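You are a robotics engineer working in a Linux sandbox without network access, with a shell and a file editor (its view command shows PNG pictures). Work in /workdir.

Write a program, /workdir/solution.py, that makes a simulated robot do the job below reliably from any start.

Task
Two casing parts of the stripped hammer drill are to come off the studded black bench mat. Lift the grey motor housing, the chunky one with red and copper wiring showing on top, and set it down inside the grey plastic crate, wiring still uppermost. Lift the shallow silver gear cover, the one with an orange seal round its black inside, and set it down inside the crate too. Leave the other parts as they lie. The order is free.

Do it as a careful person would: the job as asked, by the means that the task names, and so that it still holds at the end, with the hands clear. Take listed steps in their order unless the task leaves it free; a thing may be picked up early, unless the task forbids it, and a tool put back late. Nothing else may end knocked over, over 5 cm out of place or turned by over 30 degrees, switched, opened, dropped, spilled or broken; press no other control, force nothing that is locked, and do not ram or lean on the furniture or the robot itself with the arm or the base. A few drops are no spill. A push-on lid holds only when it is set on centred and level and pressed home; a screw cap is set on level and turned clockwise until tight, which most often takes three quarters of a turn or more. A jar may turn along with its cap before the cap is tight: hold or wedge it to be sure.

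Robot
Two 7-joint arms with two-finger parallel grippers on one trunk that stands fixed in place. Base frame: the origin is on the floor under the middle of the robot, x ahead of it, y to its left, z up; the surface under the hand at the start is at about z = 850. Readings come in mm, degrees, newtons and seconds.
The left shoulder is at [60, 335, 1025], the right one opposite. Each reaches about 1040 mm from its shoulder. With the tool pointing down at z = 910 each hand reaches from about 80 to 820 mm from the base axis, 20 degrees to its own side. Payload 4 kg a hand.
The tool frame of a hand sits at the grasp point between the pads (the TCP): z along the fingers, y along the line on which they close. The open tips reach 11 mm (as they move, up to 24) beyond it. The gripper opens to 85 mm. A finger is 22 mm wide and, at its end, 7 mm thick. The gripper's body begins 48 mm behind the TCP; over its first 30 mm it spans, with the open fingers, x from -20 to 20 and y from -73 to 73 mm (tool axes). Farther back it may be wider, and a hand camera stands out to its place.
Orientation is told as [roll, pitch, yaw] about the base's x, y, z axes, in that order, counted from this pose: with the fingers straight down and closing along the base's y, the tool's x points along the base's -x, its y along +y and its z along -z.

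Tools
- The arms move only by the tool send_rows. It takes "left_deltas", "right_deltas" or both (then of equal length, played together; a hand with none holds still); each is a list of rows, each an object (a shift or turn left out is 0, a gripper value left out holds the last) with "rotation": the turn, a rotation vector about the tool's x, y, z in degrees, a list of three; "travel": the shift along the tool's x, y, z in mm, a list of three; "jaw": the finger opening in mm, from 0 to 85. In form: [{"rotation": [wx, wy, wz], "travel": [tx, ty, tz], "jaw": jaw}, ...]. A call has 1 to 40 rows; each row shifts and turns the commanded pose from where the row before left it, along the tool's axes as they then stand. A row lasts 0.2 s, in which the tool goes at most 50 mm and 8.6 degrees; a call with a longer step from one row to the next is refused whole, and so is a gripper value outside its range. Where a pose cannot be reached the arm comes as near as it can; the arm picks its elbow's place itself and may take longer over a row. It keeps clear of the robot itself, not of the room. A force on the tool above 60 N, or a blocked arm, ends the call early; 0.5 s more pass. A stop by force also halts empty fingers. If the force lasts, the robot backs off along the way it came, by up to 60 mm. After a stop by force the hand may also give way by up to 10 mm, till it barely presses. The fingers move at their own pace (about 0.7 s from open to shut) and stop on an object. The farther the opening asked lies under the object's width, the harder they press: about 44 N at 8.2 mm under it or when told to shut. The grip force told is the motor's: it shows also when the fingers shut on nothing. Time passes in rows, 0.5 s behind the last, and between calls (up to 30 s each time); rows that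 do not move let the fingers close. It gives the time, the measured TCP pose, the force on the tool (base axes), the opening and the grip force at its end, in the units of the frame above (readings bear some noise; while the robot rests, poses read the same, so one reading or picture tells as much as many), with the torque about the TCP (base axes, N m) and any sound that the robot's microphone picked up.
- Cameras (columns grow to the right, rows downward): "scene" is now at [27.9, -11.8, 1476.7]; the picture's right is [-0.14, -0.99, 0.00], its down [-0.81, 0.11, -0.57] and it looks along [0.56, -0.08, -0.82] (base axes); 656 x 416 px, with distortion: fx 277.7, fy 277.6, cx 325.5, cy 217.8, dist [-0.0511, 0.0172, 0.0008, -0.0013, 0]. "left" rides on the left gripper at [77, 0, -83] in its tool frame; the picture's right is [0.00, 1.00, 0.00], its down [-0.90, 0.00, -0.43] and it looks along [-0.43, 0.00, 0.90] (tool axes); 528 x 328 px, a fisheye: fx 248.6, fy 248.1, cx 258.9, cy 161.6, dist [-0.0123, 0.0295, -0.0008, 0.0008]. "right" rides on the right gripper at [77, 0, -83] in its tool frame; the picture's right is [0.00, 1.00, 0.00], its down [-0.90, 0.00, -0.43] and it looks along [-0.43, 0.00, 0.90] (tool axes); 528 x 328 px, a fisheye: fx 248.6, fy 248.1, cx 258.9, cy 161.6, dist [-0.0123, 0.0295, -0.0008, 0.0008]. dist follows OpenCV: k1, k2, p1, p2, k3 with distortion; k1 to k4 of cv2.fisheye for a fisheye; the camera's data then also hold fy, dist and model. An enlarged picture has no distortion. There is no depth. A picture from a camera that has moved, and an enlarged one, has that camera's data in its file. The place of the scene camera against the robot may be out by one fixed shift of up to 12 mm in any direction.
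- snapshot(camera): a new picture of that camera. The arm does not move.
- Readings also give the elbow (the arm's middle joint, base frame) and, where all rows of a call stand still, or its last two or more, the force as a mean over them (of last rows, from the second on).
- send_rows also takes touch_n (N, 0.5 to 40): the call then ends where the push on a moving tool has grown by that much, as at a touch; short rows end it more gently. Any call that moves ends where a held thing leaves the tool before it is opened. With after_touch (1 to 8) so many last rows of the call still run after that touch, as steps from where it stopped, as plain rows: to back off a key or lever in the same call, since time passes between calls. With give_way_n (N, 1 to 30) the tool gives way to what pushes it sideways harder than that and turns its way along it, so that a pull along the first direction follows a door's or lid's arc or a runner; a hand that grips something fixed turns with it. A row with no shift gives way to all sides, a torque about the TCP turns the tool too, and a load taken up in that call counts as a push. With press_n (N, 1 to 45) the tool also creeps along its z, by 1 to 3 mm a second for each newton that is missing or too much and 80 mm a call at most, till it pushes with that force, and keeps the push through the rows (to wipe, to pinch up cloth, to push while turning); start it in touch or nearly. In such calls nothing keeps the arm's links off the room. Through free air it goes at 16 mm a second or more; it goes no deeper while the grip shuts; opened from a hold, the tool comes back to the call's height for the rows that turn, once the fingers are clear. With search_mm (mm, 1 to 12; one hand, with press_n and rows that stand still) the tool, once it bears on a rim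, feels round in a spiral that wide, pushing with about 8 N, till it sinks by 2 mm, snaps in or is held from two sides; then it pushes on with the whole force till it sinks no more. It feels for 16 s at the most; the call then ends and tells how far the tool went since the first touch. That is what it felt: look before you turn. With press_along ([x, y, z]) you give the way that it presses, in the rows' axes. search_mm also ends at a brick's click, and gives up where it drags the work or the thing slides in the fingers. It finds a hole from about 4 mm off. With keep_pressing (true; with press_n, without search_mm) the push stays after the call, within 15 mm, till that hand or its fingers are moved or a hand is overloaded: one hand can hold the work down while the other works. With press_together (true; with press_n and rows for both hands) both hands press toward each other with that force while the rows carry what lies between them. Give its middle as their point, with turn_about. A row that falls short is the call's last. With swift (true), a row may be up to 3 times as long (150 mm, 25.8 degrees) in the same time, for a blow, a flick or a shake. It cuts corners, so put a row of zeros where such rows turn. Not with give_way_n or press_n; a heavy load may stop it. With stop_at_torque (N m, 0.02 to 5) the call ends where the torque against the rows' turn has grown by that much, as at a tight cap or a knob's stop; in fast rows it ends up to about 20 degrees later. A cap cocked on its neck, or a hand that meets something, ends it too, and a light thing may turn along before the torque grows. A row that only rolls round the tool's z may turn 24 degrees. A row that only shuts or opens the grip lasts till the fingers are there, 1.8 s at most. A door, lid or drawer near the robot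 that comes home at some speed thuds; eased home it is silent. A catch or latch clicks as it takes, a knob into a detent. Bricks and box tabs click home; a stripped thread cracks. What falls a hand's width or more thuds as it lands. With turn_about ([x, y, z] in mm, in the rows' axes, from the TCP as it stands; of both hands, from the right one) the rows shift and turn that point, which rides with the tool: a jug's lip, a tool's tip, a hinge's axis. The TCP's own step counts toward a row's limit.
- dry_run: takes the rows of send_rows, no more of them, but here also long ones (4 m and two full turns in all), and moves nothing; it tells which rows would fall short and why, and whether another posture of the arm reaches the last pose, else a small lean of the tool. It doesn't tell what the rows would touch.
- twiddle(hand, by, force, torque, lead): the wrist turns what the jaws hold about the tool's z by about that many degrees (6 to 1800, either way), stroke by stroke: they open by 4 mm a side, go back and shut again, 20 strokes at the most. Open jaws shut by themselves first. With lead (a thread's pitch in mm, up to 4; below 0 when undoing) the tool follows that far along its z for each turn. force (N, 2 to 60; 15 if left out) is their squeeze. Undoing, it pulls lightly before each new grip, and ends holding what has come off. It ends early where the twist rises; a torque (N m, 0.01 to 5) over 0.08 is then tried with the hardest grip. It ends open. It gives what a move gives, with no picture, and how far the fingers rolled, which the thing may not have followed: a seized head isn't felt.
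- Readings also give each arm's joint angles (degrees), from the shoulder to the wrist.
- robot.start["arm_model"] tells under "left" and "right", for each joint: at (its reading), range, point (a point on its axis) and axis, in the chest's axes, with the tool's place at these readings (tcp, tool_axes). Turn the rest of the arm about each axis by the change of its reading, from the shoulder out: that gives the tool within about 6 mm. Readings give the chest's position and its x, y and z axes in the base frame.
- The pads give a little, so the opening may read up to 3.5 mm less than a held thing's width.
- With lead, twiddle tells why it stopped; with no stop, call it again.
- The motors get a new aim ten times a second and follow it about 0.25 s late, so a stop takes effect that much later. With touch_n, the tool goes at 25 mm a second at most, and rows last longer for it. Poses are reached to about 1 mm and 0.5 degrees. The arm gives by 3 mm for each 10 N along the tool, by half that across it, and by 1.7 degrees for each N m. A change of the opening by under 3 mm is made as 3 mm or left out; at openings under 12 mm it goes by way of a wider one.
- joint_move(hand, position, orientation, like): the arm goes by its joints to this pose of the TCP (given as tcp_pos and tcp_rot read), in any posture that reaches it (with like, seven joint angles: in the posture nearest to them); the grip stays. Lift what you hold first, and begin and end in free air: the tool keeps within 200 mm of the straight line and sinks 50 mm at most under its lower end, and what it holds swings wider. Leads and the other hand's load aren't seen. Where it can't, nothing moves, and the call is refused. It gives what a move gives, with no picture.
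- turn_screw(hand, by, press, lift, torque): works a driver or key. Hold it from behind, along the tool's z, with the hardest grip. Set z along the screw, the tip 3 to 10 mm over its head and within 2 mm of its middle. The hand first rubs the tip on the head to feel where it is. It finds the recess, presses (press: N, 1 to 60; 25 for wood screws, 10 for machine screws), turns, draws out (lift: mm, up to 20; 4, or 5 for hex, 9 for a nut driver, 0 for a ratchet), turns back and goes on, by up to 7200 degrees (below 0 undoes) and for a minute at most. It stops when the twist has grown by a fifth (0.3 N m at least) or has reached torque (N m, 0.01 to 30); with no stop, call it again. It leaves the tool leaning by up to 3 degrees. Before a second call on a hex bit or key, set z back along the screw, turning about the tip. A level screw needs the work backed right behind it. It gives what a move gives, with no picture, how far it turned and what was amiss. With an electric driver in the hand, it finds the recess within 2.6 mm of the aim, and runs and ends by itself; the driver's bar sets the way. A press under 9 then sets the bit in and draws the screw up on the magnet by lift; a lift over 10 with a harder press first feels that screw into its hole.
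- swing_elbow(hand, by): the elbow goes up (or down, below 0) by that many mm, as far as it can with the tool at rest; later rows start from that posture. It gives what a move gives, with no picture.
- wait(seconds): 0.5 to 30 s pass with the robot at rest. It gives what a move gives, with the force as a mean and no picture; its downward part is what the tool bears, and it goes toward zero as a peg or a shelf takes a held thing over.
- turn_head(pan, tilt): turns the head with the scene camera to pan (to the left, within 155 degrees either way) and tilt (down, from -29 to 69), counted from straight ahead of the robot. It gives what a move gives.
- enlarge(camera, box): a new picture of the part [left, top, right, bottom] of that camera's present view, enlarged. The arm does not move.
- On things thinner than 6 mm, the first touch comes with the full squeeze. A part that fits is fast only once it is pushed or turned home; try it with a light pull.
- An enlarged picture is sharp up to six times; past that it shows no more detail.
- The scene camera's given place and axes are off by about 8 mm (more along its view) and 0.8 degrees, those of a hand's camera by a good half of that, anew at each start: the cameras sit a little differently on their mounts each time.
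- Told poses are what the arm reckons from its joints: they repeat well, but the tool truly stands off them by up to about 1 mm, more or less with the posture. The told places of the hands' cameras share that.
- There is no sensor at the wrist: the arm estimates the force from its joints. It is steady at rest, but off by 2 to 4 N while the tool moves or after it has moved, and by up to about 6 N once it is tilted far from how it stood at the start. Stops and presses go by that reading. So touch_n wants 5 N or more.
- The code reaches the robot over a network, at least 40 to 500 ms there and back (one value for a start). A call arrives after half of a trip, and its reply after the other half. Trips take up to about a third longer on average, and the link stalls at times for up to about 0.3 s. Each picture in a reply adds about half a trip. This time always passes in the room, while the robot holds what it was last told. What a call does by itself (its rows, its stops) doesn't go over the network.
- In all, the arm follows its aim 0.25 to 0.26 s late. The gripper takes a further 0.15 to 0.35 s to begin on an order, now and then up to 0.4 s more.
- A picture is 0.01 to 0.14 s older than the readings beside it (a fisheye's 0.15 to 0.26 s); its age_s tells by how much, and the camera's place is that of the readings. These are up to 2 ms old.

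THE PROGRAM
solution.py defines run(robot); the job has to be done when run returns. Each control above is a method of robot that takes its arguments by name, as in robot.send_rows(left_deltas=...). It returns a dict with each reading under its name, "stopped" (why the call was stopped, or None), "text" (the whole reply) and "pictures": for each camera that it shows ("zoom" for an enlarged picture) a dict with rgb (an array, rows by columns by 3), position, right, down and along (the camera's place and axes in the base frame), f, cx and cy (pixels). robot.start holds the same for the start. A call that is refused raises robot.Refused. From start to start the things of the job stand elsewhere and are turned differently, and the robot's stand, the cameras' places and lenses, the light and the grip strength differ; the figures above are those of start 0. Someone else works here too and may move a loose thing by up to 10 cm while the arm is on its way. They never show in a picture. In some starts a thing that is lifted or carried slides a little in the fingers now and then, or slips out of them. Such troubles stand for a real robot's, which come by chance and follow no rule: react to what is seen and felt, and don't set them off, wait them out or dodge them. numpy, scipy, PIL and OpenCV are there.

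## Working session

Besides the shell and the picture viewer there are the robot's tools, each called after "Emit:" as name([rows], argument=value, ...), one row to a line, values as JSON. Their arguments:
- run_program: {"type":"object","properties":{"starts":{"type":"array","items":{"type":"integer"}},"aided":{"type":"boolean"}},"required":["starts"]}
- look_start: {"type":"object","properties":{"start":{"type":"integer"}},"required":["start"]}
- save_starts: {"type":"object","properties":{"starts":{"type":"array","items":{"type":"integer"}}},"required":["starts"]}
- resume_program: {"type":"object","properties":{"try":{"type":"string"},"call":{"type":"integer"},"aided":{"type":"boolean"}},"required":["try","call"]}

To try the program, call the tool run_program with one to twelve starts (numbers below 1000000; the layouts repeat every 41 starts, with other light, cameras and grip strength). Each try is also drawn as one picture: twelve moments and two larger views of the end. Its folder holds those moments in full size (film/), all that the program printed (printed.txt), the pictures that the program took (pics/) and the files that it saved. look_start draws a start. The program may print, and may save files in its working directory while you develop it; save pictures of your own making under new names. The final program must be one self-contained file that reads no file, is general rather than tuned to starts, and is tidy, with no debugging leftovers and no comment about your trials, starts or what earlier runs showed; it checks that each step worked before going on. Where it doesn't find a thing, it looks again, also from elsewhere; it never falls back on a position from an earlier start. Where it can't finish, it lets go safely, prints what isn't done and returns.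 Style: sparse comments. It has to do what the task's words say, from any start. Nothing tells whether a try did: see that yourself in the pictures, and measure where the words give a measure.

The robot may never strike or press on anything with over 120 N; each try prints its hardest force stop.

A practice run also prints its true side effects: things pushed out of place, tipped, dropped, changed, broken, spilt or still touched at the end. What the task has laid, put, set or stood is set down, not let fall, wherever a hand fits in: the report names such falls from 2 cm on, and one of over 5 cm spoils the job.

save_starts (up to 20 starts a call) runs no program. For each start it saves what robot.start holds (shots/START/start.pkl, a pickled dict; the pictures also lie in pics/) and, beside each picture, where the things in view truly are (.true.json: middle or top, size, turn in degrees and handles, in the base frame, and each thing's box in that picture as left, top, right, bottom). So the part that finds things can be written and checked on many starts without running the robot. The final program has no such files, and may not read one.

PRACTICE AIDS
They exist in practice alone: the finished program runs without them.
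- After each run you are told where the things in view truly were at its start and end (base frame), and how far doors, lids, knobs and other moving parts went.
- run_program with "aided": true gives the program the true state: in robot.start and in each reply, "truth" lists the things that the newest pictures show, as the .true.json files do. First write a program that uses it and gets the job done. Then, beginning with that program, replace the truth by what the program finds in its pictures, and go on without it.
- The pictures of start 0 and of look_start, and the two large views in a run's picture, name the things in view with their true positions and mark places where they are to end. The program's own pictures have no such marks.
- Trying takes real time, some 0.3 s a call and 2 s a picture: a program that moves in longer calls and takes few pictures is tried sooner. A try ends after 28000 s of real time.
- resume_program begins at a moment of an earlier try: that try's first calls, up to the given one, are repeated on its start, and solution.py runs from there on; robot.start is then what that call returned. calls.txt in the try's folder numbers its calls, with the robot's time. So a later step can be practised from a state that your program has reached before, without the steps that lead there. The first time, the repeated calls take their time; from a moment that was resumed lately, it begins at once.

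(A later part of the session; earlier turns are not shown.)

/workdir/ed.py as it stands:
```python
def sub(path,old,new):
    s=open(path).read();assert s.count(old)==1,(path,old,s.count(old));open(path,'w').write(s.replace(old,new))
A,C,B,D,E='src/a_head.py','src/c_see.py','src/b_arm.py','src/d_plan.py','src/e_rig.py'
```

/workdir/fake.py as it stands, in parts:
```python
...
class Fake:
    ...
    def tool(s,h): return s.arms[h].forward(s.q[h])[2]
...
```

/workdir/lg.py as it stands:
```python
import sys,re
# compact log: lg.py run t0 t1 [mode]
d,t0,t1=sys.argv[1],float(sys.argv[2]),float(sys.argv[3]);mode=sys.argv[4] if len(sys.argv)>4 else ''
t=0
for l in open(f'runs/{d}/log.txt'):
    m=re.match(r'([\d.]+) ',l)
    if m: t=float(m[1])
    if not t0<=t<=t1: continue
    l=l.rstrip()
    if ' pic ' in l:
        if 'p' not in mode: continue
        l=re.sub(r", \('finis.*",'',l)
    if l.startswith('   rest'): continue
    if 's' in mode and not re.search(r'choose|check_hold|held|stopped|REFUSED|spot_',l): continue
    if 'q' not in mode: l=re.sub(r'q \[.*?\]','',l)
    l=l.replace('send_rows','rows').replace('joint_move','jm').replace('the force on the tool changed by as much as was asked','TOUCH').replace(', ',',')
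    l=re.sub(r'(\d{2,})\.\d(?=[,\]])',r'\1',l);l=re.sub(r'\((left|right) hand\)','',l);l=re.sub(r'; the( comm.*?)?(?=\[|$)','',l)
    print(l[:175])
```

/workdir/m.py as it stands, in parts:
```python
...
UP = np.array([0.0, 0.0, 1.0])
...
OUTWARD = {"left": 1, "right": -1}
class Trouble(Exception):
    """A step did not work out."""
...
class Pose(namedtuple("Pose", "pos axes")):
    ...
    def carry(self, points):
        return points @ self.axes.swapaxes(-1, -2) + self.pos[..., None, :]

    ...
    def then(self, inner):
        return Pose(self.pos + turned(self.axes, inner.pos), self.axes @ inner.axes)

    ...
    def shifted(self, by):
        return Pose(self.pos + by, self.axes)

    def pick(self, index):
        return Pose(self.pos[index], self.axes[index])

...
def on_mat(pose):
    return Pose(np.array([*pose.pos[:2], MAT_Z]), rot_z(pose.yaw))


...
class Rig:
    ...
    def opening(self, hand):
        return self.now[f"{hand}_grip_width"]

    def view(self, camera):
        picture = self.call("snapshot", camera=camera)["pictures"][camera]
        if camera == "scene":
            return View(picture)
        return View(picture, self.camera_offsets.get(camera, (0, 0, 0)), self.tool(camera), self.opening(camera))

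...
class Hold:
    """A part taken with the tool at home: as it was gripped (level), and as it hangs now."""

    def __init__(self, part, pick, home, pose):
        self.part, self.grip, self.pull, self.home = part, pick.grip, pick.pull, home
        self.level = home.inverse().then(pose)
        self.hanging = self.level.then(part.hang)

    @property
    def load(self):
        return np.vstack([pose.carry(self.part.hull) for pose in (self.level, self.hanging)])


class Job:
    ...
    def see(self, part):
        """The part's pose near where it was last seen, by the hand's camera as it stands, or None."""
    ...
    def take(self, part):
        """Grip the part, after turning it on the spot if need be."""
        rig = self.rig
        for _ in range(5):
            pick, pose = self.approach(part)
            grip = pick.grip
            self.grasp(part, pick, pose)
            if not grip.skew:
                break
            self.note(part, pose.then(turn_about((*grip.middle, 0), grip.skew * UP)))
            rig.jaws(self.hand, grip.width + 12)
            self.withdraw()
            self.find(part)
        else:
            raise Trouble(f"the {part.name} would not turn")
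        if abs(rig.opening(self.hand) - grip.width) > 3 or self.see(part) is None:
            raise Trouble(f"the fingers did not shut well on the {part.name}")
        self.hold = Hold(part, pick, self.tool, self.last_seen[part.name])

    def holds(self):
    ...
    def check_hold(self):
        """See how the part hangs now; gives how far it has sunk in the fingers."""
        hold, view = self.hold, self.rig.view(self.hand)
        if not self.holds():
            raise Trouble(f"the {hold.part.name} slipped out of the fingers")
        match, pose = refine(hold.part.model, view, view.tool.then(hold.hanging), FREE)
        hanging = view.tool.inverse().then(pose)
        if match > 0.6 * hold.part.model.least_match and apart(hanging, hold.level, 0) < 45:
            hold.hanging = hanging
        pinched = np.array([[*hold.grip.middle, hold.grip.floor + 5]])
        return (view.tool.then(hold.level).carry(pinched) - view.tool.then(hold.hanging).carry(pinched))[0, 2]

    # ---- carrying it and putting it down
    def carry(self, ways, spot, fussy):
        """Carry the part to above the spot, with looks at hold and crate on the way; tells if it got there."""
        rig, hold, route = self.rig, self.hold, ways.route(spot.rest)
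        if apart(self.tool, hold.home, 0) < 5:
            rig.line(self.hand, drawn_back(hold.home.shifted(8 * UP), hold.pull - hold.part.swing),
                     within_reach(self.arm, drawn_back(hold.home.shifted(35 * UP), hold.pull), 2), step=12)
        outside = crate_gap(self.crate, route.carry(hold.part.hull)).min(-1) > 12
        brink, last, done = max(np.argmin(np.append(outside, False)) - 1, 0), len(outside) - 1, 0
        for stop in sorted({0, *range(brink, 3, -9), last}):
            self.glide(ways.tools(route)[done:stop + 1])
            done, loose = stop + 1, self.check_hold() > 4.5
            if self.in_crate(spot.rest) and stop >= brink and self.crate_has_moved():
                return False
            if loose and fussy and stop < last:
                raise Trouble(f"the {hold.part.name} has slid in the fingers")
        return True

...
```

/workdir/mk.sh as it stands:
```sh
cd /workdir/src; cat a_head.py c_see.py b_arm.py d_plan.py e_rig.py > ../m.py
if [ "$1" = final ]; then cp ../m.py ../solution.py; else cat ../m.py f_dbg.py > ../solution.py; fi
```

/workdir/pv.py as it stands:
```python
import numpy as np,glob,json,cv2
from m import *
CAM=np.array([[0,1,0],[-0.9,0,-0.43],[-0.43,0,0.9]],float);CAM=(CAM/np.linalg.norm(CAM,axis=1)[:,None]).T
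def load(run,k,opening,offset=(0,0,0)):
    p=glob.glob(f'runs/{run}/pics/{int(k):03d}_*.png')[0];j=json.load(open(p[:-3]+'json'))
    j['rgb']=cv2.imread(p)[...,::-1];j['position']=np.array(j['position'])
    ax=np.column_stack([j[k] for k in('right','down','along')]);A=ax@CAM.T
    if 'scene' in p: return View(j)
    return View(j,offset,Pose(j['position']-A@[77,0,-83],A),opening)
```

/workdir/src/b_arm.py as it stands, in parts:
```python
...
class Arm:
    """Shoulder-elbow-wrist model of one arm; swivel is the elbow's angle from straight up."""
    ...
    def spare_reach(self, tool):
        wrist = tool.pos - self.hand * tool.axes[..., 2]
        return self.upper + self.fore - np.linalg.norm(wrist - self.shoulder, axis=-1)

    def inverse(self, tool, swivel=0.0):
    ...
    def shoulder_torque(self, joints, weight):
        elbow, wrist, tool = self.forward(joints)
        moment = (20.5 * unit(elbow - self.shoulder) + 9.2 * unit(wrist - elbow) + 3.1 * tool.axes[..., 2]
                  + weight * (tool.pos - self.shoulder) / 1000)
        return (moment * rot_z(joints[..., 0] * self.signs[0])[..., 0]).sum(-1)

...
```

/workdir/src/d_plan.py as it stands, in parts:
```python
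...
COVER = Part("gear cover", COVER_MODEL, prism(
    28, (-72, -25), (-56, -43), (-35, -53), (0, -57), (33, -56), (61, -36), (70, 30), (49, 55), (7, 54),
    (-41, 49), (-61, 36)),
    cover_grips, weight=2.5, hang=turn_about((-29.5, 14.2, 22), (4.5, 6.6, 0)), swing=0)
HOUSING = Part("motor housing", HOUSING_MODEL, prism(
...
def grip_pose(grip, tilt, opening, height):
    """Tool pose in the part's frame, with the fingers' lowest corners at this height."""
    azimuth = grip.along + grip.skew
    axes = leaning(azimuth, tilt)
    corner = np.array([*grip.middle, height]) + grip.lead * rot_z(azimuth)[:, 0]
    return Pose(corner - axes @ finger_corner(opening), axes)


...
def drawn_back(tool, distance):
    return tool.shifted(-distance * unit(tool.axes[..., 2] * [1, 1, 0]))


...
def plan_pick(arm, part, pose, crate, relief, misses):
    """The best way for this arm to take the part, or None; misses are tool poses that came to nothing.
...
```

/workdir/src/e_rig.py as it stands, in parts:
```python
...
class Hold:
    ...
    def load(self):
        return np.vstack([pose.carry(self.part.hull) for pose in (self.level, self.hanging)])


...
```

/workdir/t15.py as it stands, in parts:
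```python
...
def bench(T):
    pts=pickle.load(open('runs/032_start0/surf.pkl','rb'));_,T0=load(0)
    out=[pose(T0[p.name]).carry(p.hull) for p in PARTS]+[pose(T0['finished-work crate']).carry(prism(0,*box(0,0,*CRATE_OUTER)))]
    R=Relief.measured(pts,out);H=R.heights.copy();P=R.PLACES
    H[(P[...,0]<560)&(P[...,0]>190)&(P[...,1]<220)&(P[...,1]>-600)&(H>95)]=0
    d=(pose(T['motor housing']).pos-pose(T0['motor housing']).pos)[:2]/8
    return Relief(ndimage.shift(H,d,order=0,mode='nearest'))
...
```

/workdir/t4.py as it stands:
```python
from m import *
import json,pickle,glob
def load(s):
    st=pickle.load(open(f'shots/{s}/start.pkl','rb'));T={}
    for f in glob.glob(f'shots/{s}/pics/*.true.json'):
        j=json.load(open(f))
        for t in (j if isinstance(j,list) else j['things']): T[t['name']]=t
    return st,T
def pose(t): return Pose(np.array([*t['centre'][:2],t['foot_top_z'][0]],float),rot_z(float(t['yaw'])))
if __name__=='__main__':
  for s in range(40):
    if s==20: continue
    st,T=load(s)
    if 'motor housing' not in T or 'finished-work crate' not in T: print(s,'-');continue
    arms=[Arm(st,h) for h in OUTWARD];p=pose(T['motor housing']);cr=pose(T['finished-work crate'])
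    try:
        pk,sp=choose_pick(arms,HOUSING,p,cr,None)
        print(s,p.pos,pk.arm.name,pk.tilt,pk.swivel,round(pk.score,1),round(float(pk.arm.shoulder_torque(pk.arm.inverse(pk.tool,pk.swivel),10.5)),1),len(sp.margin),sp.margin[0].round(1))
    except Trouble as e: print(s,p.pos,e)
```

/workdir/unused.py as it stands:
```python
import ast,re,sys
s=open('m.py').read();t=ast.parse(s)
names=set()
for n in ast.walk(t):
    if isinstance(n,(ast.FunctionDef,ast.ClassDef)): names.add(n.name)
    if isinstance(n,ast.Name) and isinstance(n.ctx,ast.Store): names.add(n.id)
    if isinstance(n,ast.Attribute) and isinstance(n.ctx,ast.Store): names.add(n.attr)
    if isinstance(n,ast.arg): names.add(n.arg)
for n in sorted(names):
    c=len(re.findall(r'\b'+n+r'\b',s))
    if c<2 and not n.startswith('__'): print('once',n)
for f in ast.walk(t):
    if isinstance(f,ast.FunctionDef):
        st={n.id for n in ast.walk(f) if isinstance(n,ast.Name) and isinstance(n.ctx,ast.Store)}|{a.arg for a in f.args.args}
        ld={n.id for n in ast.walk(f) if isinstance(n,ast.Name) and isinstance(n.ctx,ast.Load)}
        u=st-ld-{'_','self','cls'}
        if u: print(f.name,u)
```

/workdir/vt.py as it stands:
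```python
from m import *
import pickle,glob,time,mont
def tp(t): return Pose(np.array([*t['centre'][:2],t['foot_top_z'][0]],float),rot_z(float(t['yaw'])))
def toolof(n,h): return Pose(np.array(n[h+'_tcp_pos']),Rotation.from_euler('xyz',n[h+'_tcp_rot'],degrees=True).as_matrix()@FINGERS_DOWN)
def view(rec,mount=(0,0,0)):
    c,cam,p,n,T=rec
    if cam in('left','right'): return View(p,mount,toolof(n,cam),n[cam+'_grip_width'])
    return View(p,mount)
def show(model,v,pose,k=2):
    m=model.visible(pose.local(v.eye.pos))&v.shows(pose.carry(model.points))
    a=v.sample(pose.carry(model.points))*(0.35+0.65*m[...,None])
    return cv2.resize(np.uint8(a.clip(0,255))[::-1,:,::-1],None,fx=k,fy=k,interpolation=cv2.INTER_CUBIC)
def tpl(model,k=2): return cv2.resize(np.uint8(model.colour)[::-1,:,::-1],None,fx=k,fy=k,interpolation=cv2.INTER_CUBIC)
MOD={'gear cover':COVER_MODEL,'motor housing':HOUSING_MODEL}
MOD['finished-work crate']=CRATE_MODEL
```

```bash
cd /workdir && python - <<'E'
from ed import *
sub(E,'''    """A part taken with the tool at home: as it was gripped (level), and as it hangs now."""

    def __init__(self, part, pick, home, pose):
        self.part, self.grip, self.pull, self.home = part, pick.grip, pick.pull, home
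''','''    """A part taken with the tool at home: as it was gripped (level), and as it hangs now.

    bias is how much too high the camera saw it when it was gripped."""

    def __init__(self, part, pick, home, pose, bias=0.0):
        self.part, self.grip, self.pull, self.home, self.bias = part, pick.grip, pick.pull, home, bias
''')
sub(E,'''        if abs(rig.opening(self.hand) - grip.width) > 3 or self.see(part) is None:
            raise Trouble(f"the fingers did not shut well on the {part.name}")
        self.hold = Hold(part, pick, self.tool, self.last_seen[part.name])
''','''        seen = self.see(part)
        if seen is None or abs(rig.opening(self.hand) - grip.width) > 3:
            raise Trouble(f"the fingers did not shut well on the {part.name}")
        pose = self.last_seen[part.name]
        self.hold = Hold(part, pick, self.tool, pose, bias=seen.pos[2] - pose.pos[2])
''')
sub(E,'''        return (view.tool.then(hold.level).carry(pinched) - view.tool.then(hold.hanging).carry(pinched))[0, 2]
''','''        before, now = (view.tool.then(held).carry(pinched)[0, 2] for held in (hold.level, hold.hanging))
        return before + hold.bias - now
''')
sub(E,'self.check_hold() > 4.5','self.check_hold() > 3.3')
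E
sh mk.sh; awk 'length>120' m.py; python unused.py; export OMP_NUM_THREADS=1; python fake.py 2 0.01 12 18; cp -r src src_v3
```

```text
12/2 n150 sw0 13s in[1, 1] [(186, 'IN')] 
18/2 n154 sw0 14s in[1, 1] [(89, 'IN')] 
```

Emit:
run_program(starts=[132,93], aided=true)

```text
start 132: the program ran to its end; ended at 418 s after 208 calls; force stops 0; side effects: none; picture: runs/051_start132/film.png
truly, at the start (base frame, mm): motor housing middle [872.0, 186.0, 894.0], turned -90.0 degrees; parts crate top [459.0, -384.0, 862.0], turned 12.0 degrees; gear cover middle [914.0, -141.0, 865.0], turned -165.0 degrees; finished-work crate middle [459.0, -384.0, 935.0], turned 12.0 degrees; hammer cord middle [630.0, 426.0, 862.0]; face gear middle [455.0, -660.0, 857.0], turned -90.0 degrees; small digital scale tare button middle [439.0, 635.0, 759.0], slid to -0.0 (shut 0.0, open 2.0); press ram middle [740.0, -620.0, 1042.0], slid to 0.0 (shut 0.0, open 32.0); hammer plug middle [587.0, 265.0, 866.0], turned -60.0 degrees
truly, at the end (base frame, mm): motor housing middle [397.0, -398.0, 906.0], turned -113.0 degrees; parts crate top [459.0, -384.0, 862.0], turned 12.0 degrees; gear cover middle [547.0, -337.0, 877.0], turned 112.0 degrees; scorched armature middle [370.0, -850.0, 871.0], turned -90.0 degrees; grease brush middle [295.0, -870.0, 858.0], turned -90.0 degrees; new armature middle [445.0, -850.0, 871.0], turned -90.0 degrees; face gear middle [455.0, -660.0, 857.0], turned -90.0 degrees
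truly, parts that move: small digital scale tare button slides from 0 (shut) to 2 (open) mm: -0 at the start, -0 to -0 on the way, -0 at the end; press ram slides from 0 (shut) to 32 (open) mm: 0 at the start, 0 to 0 on the way, 0 at the end; crank gear in the case turns from 0 (shut) to 360 (open) degrees: -0 at the start, -0 to -0 on the way, -0 at the end; hammer armature turns from 0 (shut) to 360 (open) degrees: -0 at the start, -0 to -0 on the way, -0 at the end; bit case lid turns from 0 (shut) to 170 (open) degrees: -0 at the start, -0 to -0 on the way, -0 at the end; press lever turns from 0 (shut) to 140 (open) degrees: -0 at the start, -0 to -0 on the way, -0 at the end; ball bearing started in its seat slides from 0 (shut) to 6 (open) mm: 0 at the start, 0 to 0 on the way, 0 at the end; sander switch slides from 0 (shut) to 7 (open) mm: 0 at the start, 0 to 0 on the way, 0 at the end
motor housing: the motor housing has slid in the fingers
The gear cover and the motor housing stand in the crate.

start 93: the program ran to its end; ended at 436 s after 171 calls; force stops 0; side effects: none; picture: runs/051_start93/film.png
truly, at the start (base frame, mm): motor housing middle [822.0, 186.0, 894.0], turned -90.0 degrees; parts crate top [344.0, -362.0, 862.0], turned -176.0 degrees; gear cover middle [884.0, -133.0, 865.0], turned 71.0 degrees; crank gear in the case middle [564.0, 106.0, 917.0], turned to -0.0 degrees (shut 0.0, open 360.0); hammer gear case middle [620.0, 6.0, 894.0], turned -67.0 degrees; finished-work crate middle [344.0, -362.0, 935.0], turned -176.0 degrees; hammer armature middle [646.0, 159.0, 893.0], turned to -0.0 degrees (shut 0.0, open 360.0); flange screw middle [742.0, 44.0, 856.0], turned 94.0 degrees; hammer plug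 middle [537.0, 265.0, 866.0], turned -60.0 degrees; press ram middle [690.0, -620.0, 1042.0], slid to 0.0 (shut 0.0, open 32.0); flange screw middle [767.0, 13.0, 856.0], turned 178.0 degrees; flange screw middle [791.0, 86.0, 856.0], turned -150.0 degrees; face gear middle [405.0, -660.0, 857.0], turned -90.0 degrees; ball bearing started in its seat middle [525.0, -700.0, 872.0], slid to 0.0 (shut 0.0, open 6.0); motor end shield middle [525.0, -700.0, 860.0], turned -90.0 degrees; long hex bolt middle [718.0, 283.0, 856.0], turned -116.0 degrees
truly, at the end (base frame, mm): motor housing middle [270.0, -393.0, 906.0], turned 24.0 degrees; parts crate top [344.0, -362.0, 862.0], turned -176.0 degrees; gear cover middle [428.0, -337.0, 877.0], turned 105.0 degrees; scorched armature middle [320.0, -850.0, 871.0], turned -90.0 degrees; new armature middle [395.0, -850.0, 871.0], turned -90.0 degrees; grease brush middle [245.0, -870.0, 858.0], turned -90.0 degrees; face gear middle [405.0, -660.0, 857.0], turned -90.0 degrees; ball bearing started in its seat middle [525.0, -700.0, 872.0], slid to 0.0 (shut 0.0, open 6.0); motor end shield middle [525.0, -700.0, 860.0], turned -90.0 degrees; fuse test key middle [521.0, -906.0, 880.0], slid to -0.0 (shut 0.0, open 2.0)
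truly, parts that move: crank gear in the case turns from 0 (shut) to 360 (open) degrees: -0 at the start, -0 to -0 on the way, -0 at the end; hammer armature turns from 0 (shut) to 360 (open) degrees: -0 at the start, -0 to -0 on the way, -0 at the end; press ram slides from 0 (shut) to 32 (open) mm: 0 at the start, 0 to 0 on the way, 0 at the end; ball bearing started in its seat slides from 0 (shut) to 6 (open) mm: 0 at the start, 0 to 0 on the way, 0 at the end; fuse test key slides from 0 (shut) to 2 (open) mm: -0 at the start, -0 to -0 on the way, -0 at the end; bit case lid turns from 0 (shut) to 170 (open) degrees: -0 at the start, -0 to -0 on the way, -0 at the end; press lever turns from 0 (shut) to 140 (open) degrees: -0 at the start, -0 to -0 on the way, -0 at the end; hammer trigger slides from 0 (shut) to 5 (open) mm: -0 at the start, -0 to -0 on the way, -0 at the end
gear cover: stopped in row 2 (left hand): the arm was blocked; the commanded pose is now the measured one
the arm fell short
The gear cover and the motor housing stand in the crate.
```

```bash
cd /workdir && python lg.py 051_start93 195 300 q | grep -v "spot_[io]\|held " | cut -c1-170 | head -60; python - <<'E'
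import pickle,glob
st=pickle.load(open('/workdir/shots/11/start.pkl','rb'));print(st['arm_model']['left']['range'])
E
```

```text
196.8 rows left [836,-141,897] [-2.5,46,125] F [0.3,0.7,2.8] w 5.1 27.5 q [24,69,-1,33,-30,38,47] stopped in row 25 : TOUCH
199.1 rows left [835,-140,897] [-2.0,46,125] F [1.7,1.0,2.4] w 22.0 0.1 q [24,69,-1,33,-30,39,46]
201.1 rows left [830,-138,975] [-2.1,46,125] F [1.9,1.4,1.1] w 22.0 0.1 q [25,65,1,28,-28,48,40]
   saw gear  [0.73] ([863,-128,850],71.2) ('err',[-1.1,-1.7,0.4],0.2)
   choose_pick ('left',236,'skew',0,'tilt',44,'sw',0.0,'pull',0,-20.1)
204.9 jm left [799,-98,980] [-0.3,43,127] F [2.0,1.9,1.8] w 22.0 0.0 q [23,57,-1,43,-28,44,44]
206.1 rows left [799,-98,980] [-0.3,43,127] F [1.0,1.7,2.1] w 22.0 0.1 q [23,57,-1,43,-28,44,44]
   saw gear  [0.7] ([863,-128,849],70.6) ('err',[-1.2,-1.2,-0.5],-0.4)
210.0 rows left [835,-144,919] [0.2,44,126] F [-0.7,2.6,3.2] w 22.0 0.1 q [25,72,1,21,-27,50,39]
   saw gear  [0.75] ([864,-128,849],71.2) ('err',[-0.2,-1.7,-0.8],0.2)
212.7 rows left [836,-144,915] [0.2,44,127] F [0.7,2.0,2.3] w 22.0 0.1 q [25,72,1,22,-27,49,39]
216.8 rows left [836,-144,892] [-0.3,43,127] F [1.7,2.0,3.8] w 22.0 0.0 q [25,73,1,24,-27,46,40] stopped in row 16 : TOUCH
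218.0 rows left [836,-144,891] [-0.4,43,126] F [1.1,2.2,5.6] w 22.0 0.1 q [25,73,1,24,-27,46,40]
219.8 rows left [837,-143,892] [0.0,44,127] F [0.2,2.5,4.9] w 6.1 27.8 q [25,73,0,24,-27,46,40]
   saw gear  [0.71] ([865,-128,848],71.1) ('err',[0.1,-1.6,-1.8],0.1)
   next_spot ([428,-340,862],104,'m',30,'risk',295.0)
225.4 rows left [837,-144,925] [0.3,43,127] F [1.1,0.7,-0.5] w 5.1 27.3 q [25,72,2,18,-26,52,37]
226.8 rows left [831,-140,977] [-0.3,44,127] F [0.9,1.8,3.0] w 5.1 27.3 q [25,69,2,17,-25,56,35]
   check_hold -1.3
233.8 rows left [591,-323,1087] [0.1,44,141] F [1.3,2.2,-1.5] w 5.1 27.0 q [63,50,25,39,-12,50,-11]
   check_hold -4.9
   crate_has_moved False
240.4 rows left [413,-368,1104] [-0.3,43,160] F [-0.4,2.0,-1.3] w 5.1 27.6 q [86,55,44,29,-3,72,-48]
   check_hold -2.2
   crate_has_moved False
250.7 rows left [414,-367,950] [-0.1,44,160] F [1.1,2.1,-0.5] w 5.1 27.2 q [93,59,46,54,-4,47,-54]
254.6 rows left [413,-367,904] [-0.8,44,159] F [0.0,0.5,4.5] w 6.1 28.0 q [94,63,46,57,-4,43,-57] stopped in row 15 : TOUCH
256.1 rows left [413,-367,904] [-0.1,44,160] F [0.6,1.1,2.2] w 22.0 0.0 q [94,62,46,57,-4,42,-57]
258.9 rows left [415,-366,1069] [-0.1,44,160] F [0.4,2.2,-0.3] w 22.0 0.1 q [89,54,44,40,-2,63,-50]
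   saw gear  [0.65] ([427,-339,867],104.0) ('err',[-0.3,-2.6,5.4],-1.0)
   choose_pick ('left',np.float64(81.2),'skew',0,'tilt',38,'sw',-50,'pull',16,-17.4)
263.8 jm left [663,-120,1097] [0.0,41,165] F [-0.4,1.2,1.1] w 22.0 0.1 q [45,38,0,58,25,50,-40]
269.3 jm left [778,197,1038] [0.0,38,170] F [0.4,0.4,0.4] w 22.0 0.1 q [42,46,65,74,-62,52,36]
271.1 rows left [778,197,1037] [0.0,37,170] F [0.1,0.5,0.7] w 60.0 0.0 q [42,46,65,74,-62,52,36]
   saw motor [0.6] ([822,182,846],-90.3) ('err',[0.4,-3.1,-3.3],-0.3)
275.0 rows left [829,188,970] [0.0,37,170] F [0.8,1.0,1.5] w 60.0 0.1 q [36,54,59,67,-66,48,36]
   saw motor [0.6] ([822,183,848],-90.5) ('err',[0.3,-2.7,-1.6],-0.5)
277.3 rows left [828,187,964] [0.0,37,170] F [-0.8,2.3,1.7] w 60.0 0.0 q [36,54,58,67,-66,47,36]
281.2 rows left [828,188,943] [0.0,38,171] F [0.1,2.0,2.5] w 60.0 0.3 q [36,56,58,70,-69,45,39] stopped in row 15 : TOUCH
282.4 rows left [828,188,943] [0.0,38,170] F [2.6,1.2,3.0] w 60.0 0.1 q [36,56,58,69,-69,45,39]
284.9 rows left [828,188,945] [0.0,37,170] F [-0.1,1.8,5.4] w 52.8 28.8 q [36,56,58,69,-68,46,39]
   saw motor [0.59] ([822,183,848],-90.2) ('err',[0.7,-2.8,-1.7],-0.2)
   next_spot ([350,-60,850],-135,'m',30,'risk',529.0)
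290.5 rows left [813,191,977] [-0.4,37,170] F [0.5,1.7,-11] w 52.8 27.9 q [38,52,59,70,-65,48,37]
292.1 rows left [811,193,1050] [0.1,37,170] F [1.6,2.4,-11] w 52.8 27.6 q [37,49,63,63,-60,56,31]
   check_hold -0.1
296.4 rows left [713,305,1040] [0.3,38,170] F [1.3,2.1,-10] w 52.8 27.6 q [37,35,63,90,-64,49,56]
   check_hold 0.9
[[-175.0, 175.0], [-126.0, 126.0], [-175.0, 175.0], [2.0, 145.0], [-175.0, 175.0], [-117.0, 117.0], [-175.0, 175.0]]
```

View /workdir/runs/051_start93/film.png

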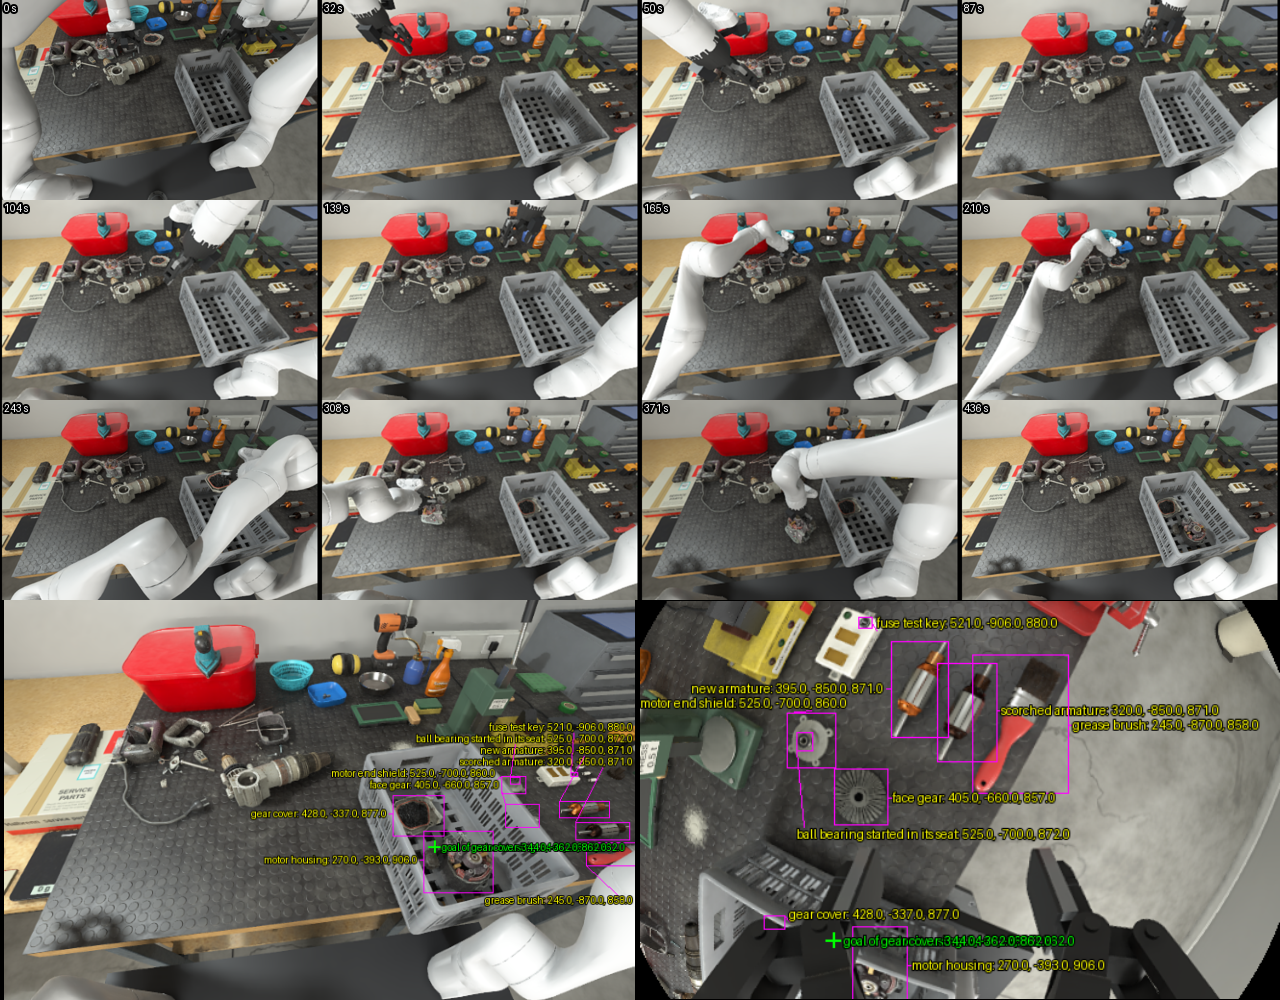

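```bash
cd /workdir && python lg.py 051_start93 135 197 q | grep -v "spot_[io]\|held " | cut -c1-190; python lg.py 050_start93 160 190 q | grep -v "spot_[io]\|held \|saw" | cut -c1-170
```

```text
139.0 jm right [494,-212,1224] [0.1,14,-165] F [-0.2,-0.1,1.4] w 85.1 0.0 q [13,9,-2,65,0,91,0]
143.6 jm right [284,-754,1214] [-0.1,15,118] F [1.5,2.1,-1.5] w 85.1 0.0 q [-61,13,2,62,-1,90,1]
148.1 jm left [495,213,1224] [0.0,15,165] F [-0.3,0.8,1.0] w 85.1 0.1 q [12,9,-3,65,0,90,0]
151.7 jm left [806,-103,976] [0.1,46,126] F [1.0,2.2,3.1] w 85.1 0.1 q [22,58,-2,43,-31,42,47]
153.6 rows left [806,-102,978] [0.1,46,126] F [1.7,1.7,3.0] w 22.4 0.1 q [22,58,-2,43,-31,42,47]
155.8 rows left [806,-102,978] [36,30,-178] F [0.8,1.5,1.6] w 22.4 0.1 q [24,57,5,44,-39,44,5]
   saw gear  [0.7] ([884,-133,849],70.4) ('err',[0.0,-0.8,-0.7],-0.6)
160.5 rows left [806,-102,978] [-36,30,71] F [0.6,1.7,2.1] w 22.4 0.0 q [20,58,-9,43,-23,41,89]
   saw gear  [0.61] ([882,-134,852],69.7) ('err',[-1.1,-1.2,2.2],-1.3)
164.8 rows left [805,-102,978] [0.4,46,127] F [0.1,3.0,2.6] w 22.4 0.0 q [22,58,-1,43,-32,42,47]
   saw gear  [0.69] ([883,-134,850],70.1) ('err',[-0.1,-1.0,0.1],-0.9)
   calibrate {'left': [1.3,0.5,0.5]}
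   saw gear  [0.69] ([882,-134,849],70.1) ('err',[-1.3,-1.4,-0.5],-0.9)
170.6 rows left [853,-149,919] [0.0,46,125] F [0.1,1.8,2.2] w 22.4 0.1 q [24,80,4,2,-29,58,36]
   saw gear  [0.75] ([883,-135,848],70.9) ('err',[-0.5,-2.3,-1.2],-0.1)
173.5 rows left [854,-151,915] [0.0,46,126] F [1.4,1.7,2.2] w 22.4 0.0 q [25,81,5,2,-30,57,35]
177.6 rows left [856,-151,891] [0.2,46,127] F [0.2,2.3,3.6] w 22.4 0.1 q [25,80,4,8,-30,53,38] stopped in row 15 : TOUCH
178.7 rows left [855,-150,891] [-0.1,46,126] F [2.9,1.3,4.7] w 22.8 0.0 q [25,78,4,12,-31,50,39]
180.5 rows left [855,-149,891] [-0.8,45,126] F [0.8,2.4,4.9] w 6.1 27.6 q [25,79,4,10,-30,52,38]
   saw gear  [0.7] ([884,-135,848],70.7) ('err',[0.4,-2.1,-1.9],-0.3)
   next_spot ([428,-340,862],104,'m',30,'risk',298.8)
186.0 rows left [851,-149,924] [0.1,45,127] F [0.5,1.6,-0.2] w 5.1 27.6 q [25,78,5,8,-30,55,36]
187.9 rows left [838,-141,923] [1.2,43,127] F [0.7,0.9,0.1] w 5.1 27.0 q [25,74,4,16,-29,54,37] stopped in row 2 : the arm was blocked
   nearest_spot ([730,-260,850],75,'m',18,'risk',21.2)
190.7 rows left [836,-141,998] [-2.1,47,125] F [0.9,2.0,3.6] w 5.1 26.9 q [25,67,4,20,-29,52,38]
196.8 rows left [836,-141,897] [-2.5,46,125] F [0.3,0.7,2.8] w 5.1 27.5 q [24,69,-1,33,-30,38,47] stopped in row 25 : TOUCH
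162.1 rows left [854,-151,912] [0.0,45,126] F [1.0,1.6,3.0] w 22.4 0.0 q [24,81,3,1,-27,58,34]
166.2 rows left [855,-151,891] [-0.3,46,126] F [0.2,0.4,3.6] w 22.4 0.0 q [25,79,5,11,-32,51,39] stopped in row 15 : TOUCH
167.3 rows left [854,-150,891] [0.0,46,127] F [2.3,1.2,4.9] w 22.8 0.8 q [25,78,5,13,-32,50,39]
169.1 rows left [855,-149,892] [-0.6,45,126] F [0.3,4.0,5.8] w 6.1 28.1 q [25,79,6,11,-32,52,38]
   next_spot ([428,-343,862],104,'m',30,'risk',299.7)
173.9 rows left [850,-149,925] [0.5,45,127] F [0.8,1.2,-1.7] w 5.1 27.3 q [25,77,6,9,-31,55,36]
175.3 rows left [839,-142,941] [0.4,44,127] F [1.6,1.3,-3.0] w 5.1 27.5 q [25,72,6,16,-30,54,37]
   nearest_spot ([810,-140,850],90,'m',22,'risk',6.5)
177.6 rows left [840,-143,1001] [-2.4,47,125] F [0.1,1.5,1.9] w 5.1 27.6 q [26,68,6,17,-30,54,37]
184.1 rows left [839,-143,895] [-3.0,47,124] F [0.5,0.4,0.9] w 5.1 27.4 q [25,70,0,32,-32,39,47] stopped in row 28 : TOUCH
186.5 rows left [838,-142,892] [-2.0,47,125] F [0.6,1.0,2.9] w 22.0 0.1 q [25,70,0,32,-32,39,47]
188.6 rows left [832,-138,974] [-2.0,47,125] F [1.9,1.6,2.8] w 22.0 0.0 q [25,65,2,28,-30,47,41]
   choose_pick ('left',236,'skew',0,'tilt',46,'sw',0.0,'pull',0,-21.3)
```

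```bash
cd /workdir && python - <<'E'
from ed import *
sub(B,'cover_grips, weight=2.5,','cover_grips, weight=3.4,')
E
sh mk.sh; export OMP_NUM_THREADS=1 OPENBLAS_NUM_THREADS=1; cat > t29.py <<'E'
from t15 import *
for s in [s for s in range(40) if s!=20]:
    st,T=load(s);cr=on_mat(pose(T['finished-work crate']));p=on_mat(pose(T['gear cover']));R=bench(T);o=''
    for h in OUTWARD:
        a=Arm(st,h);k=plan_pick(a,COVER,p,cr,R,[])
        if k:
            t=p.then(grip_pose(k.grip,k.tilt,k.grip.width,k.grip.floor));q=a.inverse(drawn_back(t.shifted(30*UP),k.pull),k.swivel)
            if k.score<-15: o+=f' {h[0]}{k.tilt:.0f} sk{k.grip.skew} pull{k.pull} sc{k.score:.0f} spare{a.spare_reach(t):.0f} tq{a.shoulder_torque(q,2.5):.1f} |'
            else: o+=f' {h[0]} easy |'
    if 'easy' not in o: print(s,o)
E
python t29.py
```

```text
0  l46 sk20 pull0 sc-36 spare22 tq32.8 | r16 sk35 pull0 sc-24 spare31 tq30.0 |
1  l52 sk0 pull20 sc-51 spare7 tq33.2 | r44 sk0 pull0 sc-15 spare14 tq32.2 |
5  l44 sk35 pull0 sc-63 spare21 tq32.6 | r42 sk-35 pull0 sc-28 spare33 tq32.0 |
8  l52 sk20 pull0 sc-45 spare27 tq33.2 | r46 sk35 pull0 sc-30 spare43 tq31.3 |
9  l46 sk35 pull0 sc-68 spare21 tq32.9 | r50 sk-35 pull0 sc-37 spare44 tq31.8 |
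10  l46 sk0 pull0 sc-21 spare29 tq32.7 | r44 sk35 pull0 sc-40 spare56 tq31.2 |
11  l48 sk0 pull0 sc-28 spare12 tq33.3 |
17  l40 sk35 pull0 sc-55 spare15 tq32.1 | r46 sk-20 pull0 sc-27 spare48 tq31.6 |
19  r46 sk35 pull0 sc-36 spare34 tq32.4 |
21  l38 sk35 pull0 sc-48 spare30 tq31.4 | r36 sk-35 pull0 sc-19 spare81 tq29.4 |
24  r48 sk35 pull0 sc-44 spare15 tq33.2 |
25  l42 sk35 pull0 sc-26 spare38 tq31.7 | r22 sk35 pull0 sc-25 spare80 tq27.8 |
26  l44 sk35 pull0 sc-37 spare16 tq32.8 | r18 sk35 pull0 sc-25 spare27 tq30.1 |
29  l46 sk35 pull0 sc-65 spare30 tq32.6 | r28 sk35 pull0 sc-32 spare27 tq30.6 |
35  l32 sk35 pull0 sc-37 spare43 tq30.8 |
36  l48 sk35 pull0 sc-72 spare11 tq33.1 | r52 sk-35 pull0 sc-49 spare53 tq31.9 |Traceback (most recent call last):
  File "<stdin>", line 2, in <module>
  File "/workdir/ed.py", line 2, in sub
    s=open(path).read();assert s.count(old)==1,(path,old,s.count(old));open(path,'w').write(s.replace(old,new))
                               ^^^^^^^^^^^^^^^
AssertionError: ('src/b_arm.py', 'cover_grips, weight=2.5,', 0)
```

```bash
cd /workdir && python - <<'E'
from ed import *
sub(D,'cover_grips, weight=2.5,','cover_grips, weight=3.4,')
E
sh mk.sh; export OMP_NUM_THREADS=1 OPENBLAS_NUM_THREADS=1; python t29.py; python fake.py 0 0 8 9 10 11 19 24 36 1 5 17 16 31| cut -c1-250
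```

```text
0  l46 sk35 pull0 sc-43 spare33 tq32.5 | r18 sk35 pull0 sc-25 spare42 tq29.6 |
1  l52 sk0 pull40 sc-71 spare7 tq32.3 | r42 sk0 pull0 sc-21 spare8 tq32.4 |
4  l44 sk0 pull0 sc-21 spare39 tq32.1 | r36 sk35 pull0 sc-17 spare81 tq29.3 |
5  l46 sk35 pull0 sc-70 spare29 tq32.3 | r42 sk-35 pull0 sc-35 spare33 tq32.0 |
8  l50 sk20 pull20 sc-64 spare19 tq32.5 | r42 sk35 pull0 sc-32 spare29 tq31.7 |
9  l50 sk35 pull0 sc-75 spare37 tq32.5 | r44 sk-35 pull0 sc-41 spare22 tq32.4 |
10  l48 sk0 pull0 sc-28 spare37 tq32.4 | r44 sk35 pull0 sc-40 spare56 tq31.2 |
11  l50 sk20 pull0 sc-44 spare40 tq32.4 |
13  r40 sk35 pull0 sc-17 spare73 tq30.0 |
17  l40 sk35 pull0 sc-61 spare15 tq32.1 | r42 sk-20 pull0 sc-33 spare31 tq32.1 |
19  r46 sk35 pull0 sc-42 spare34 tq32.4 |
21  l38 sk35 pull0 sc-54 spare30 tq31.4 | r36 sk-35 pull0 sc-19 spare81 tq29.4 |
24  r42 sk35 pull0 sc-61 spare39 tq31.8 |
25  l42 sk35 pull0 sc-32 spare38 tq31.7 | r22 sk35 pull0 sc-25 spare80 tq27.8 |
26  l48 sk35 pull0 sc-44 spare32 tq32.3 | r20 sk35 pull0 sc-25 spare35 tq29.8 |
29  l48 sk35 pull0 sc-72 spare39 tq32.4 | r28 sk35 pull0 sc-37 spare27 tq30.6 |
31  l50 sk-35 pull40 sc-113 spare2 tq32.2 | r42 sk0 pull0 sc-21 spare16 tq32.4 |
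34  l54 sk0 pull0 sc-33 spare49 tq32.3 | r42 sk0 pull0 sc-17 spare21 tq31.9 |
35  l38 sk35 pull0 sc-42 spare73 tq29.9 |
36  l48 sk35 pull20 sc-92 spare11 tq32.3 | r52 sk-35 pull0 sc-49 spare53 tq31.9 |
37  l52 sk35 pull0 sc-77 spare22 tq32.5 | r40 sk-35 pull0 sc-19 spare70 tq30.2 |
39  l50 sk0 pull0 sc-29 spare40 tq32.4 | r38 sk35 pull0 sc-17 spare62 tq30.3 |
 8/0 n182 sw0 23s in[1, 1]  
 9/0 n204 sw0 28s in[1, 1]  arm(3, 'rows', 68, ['grasp', 'grasp'])
10/0 n154 sw0 14s in[1, 1]  
11/0 n164 sw0 11s in[1, 1]  
19/0 n182 sw0 18s in[1, 1]  
24/0 n168 sw0 15s in[1, 1]  
36/0 n203 sw0 26s in[1, 1]  arm(2, 'rows', 68, ['grasp', 'grasp'])
 1/0 n149 sw0 17s in[1, 1]  
 5/0 n185 sw0 28s in[1, 1]  
17/0 n187 sw0 30s in[1, 1]  
16/0 n174 sw0 27s in[1, 1]  arm(0, 'rows', 106, ['deliver', 'set_down'])
31/0 n151 sw0 16s in[1, 1]  
```

```bash
cd /workdir && python - <<'E'
from ed import *
sub(D,'cover_grips, weight=3.4,','cover_grips, weight=2.5,')
E
sh mk.sh; diff -r src src_v3 && echo same
```

```text
same
```

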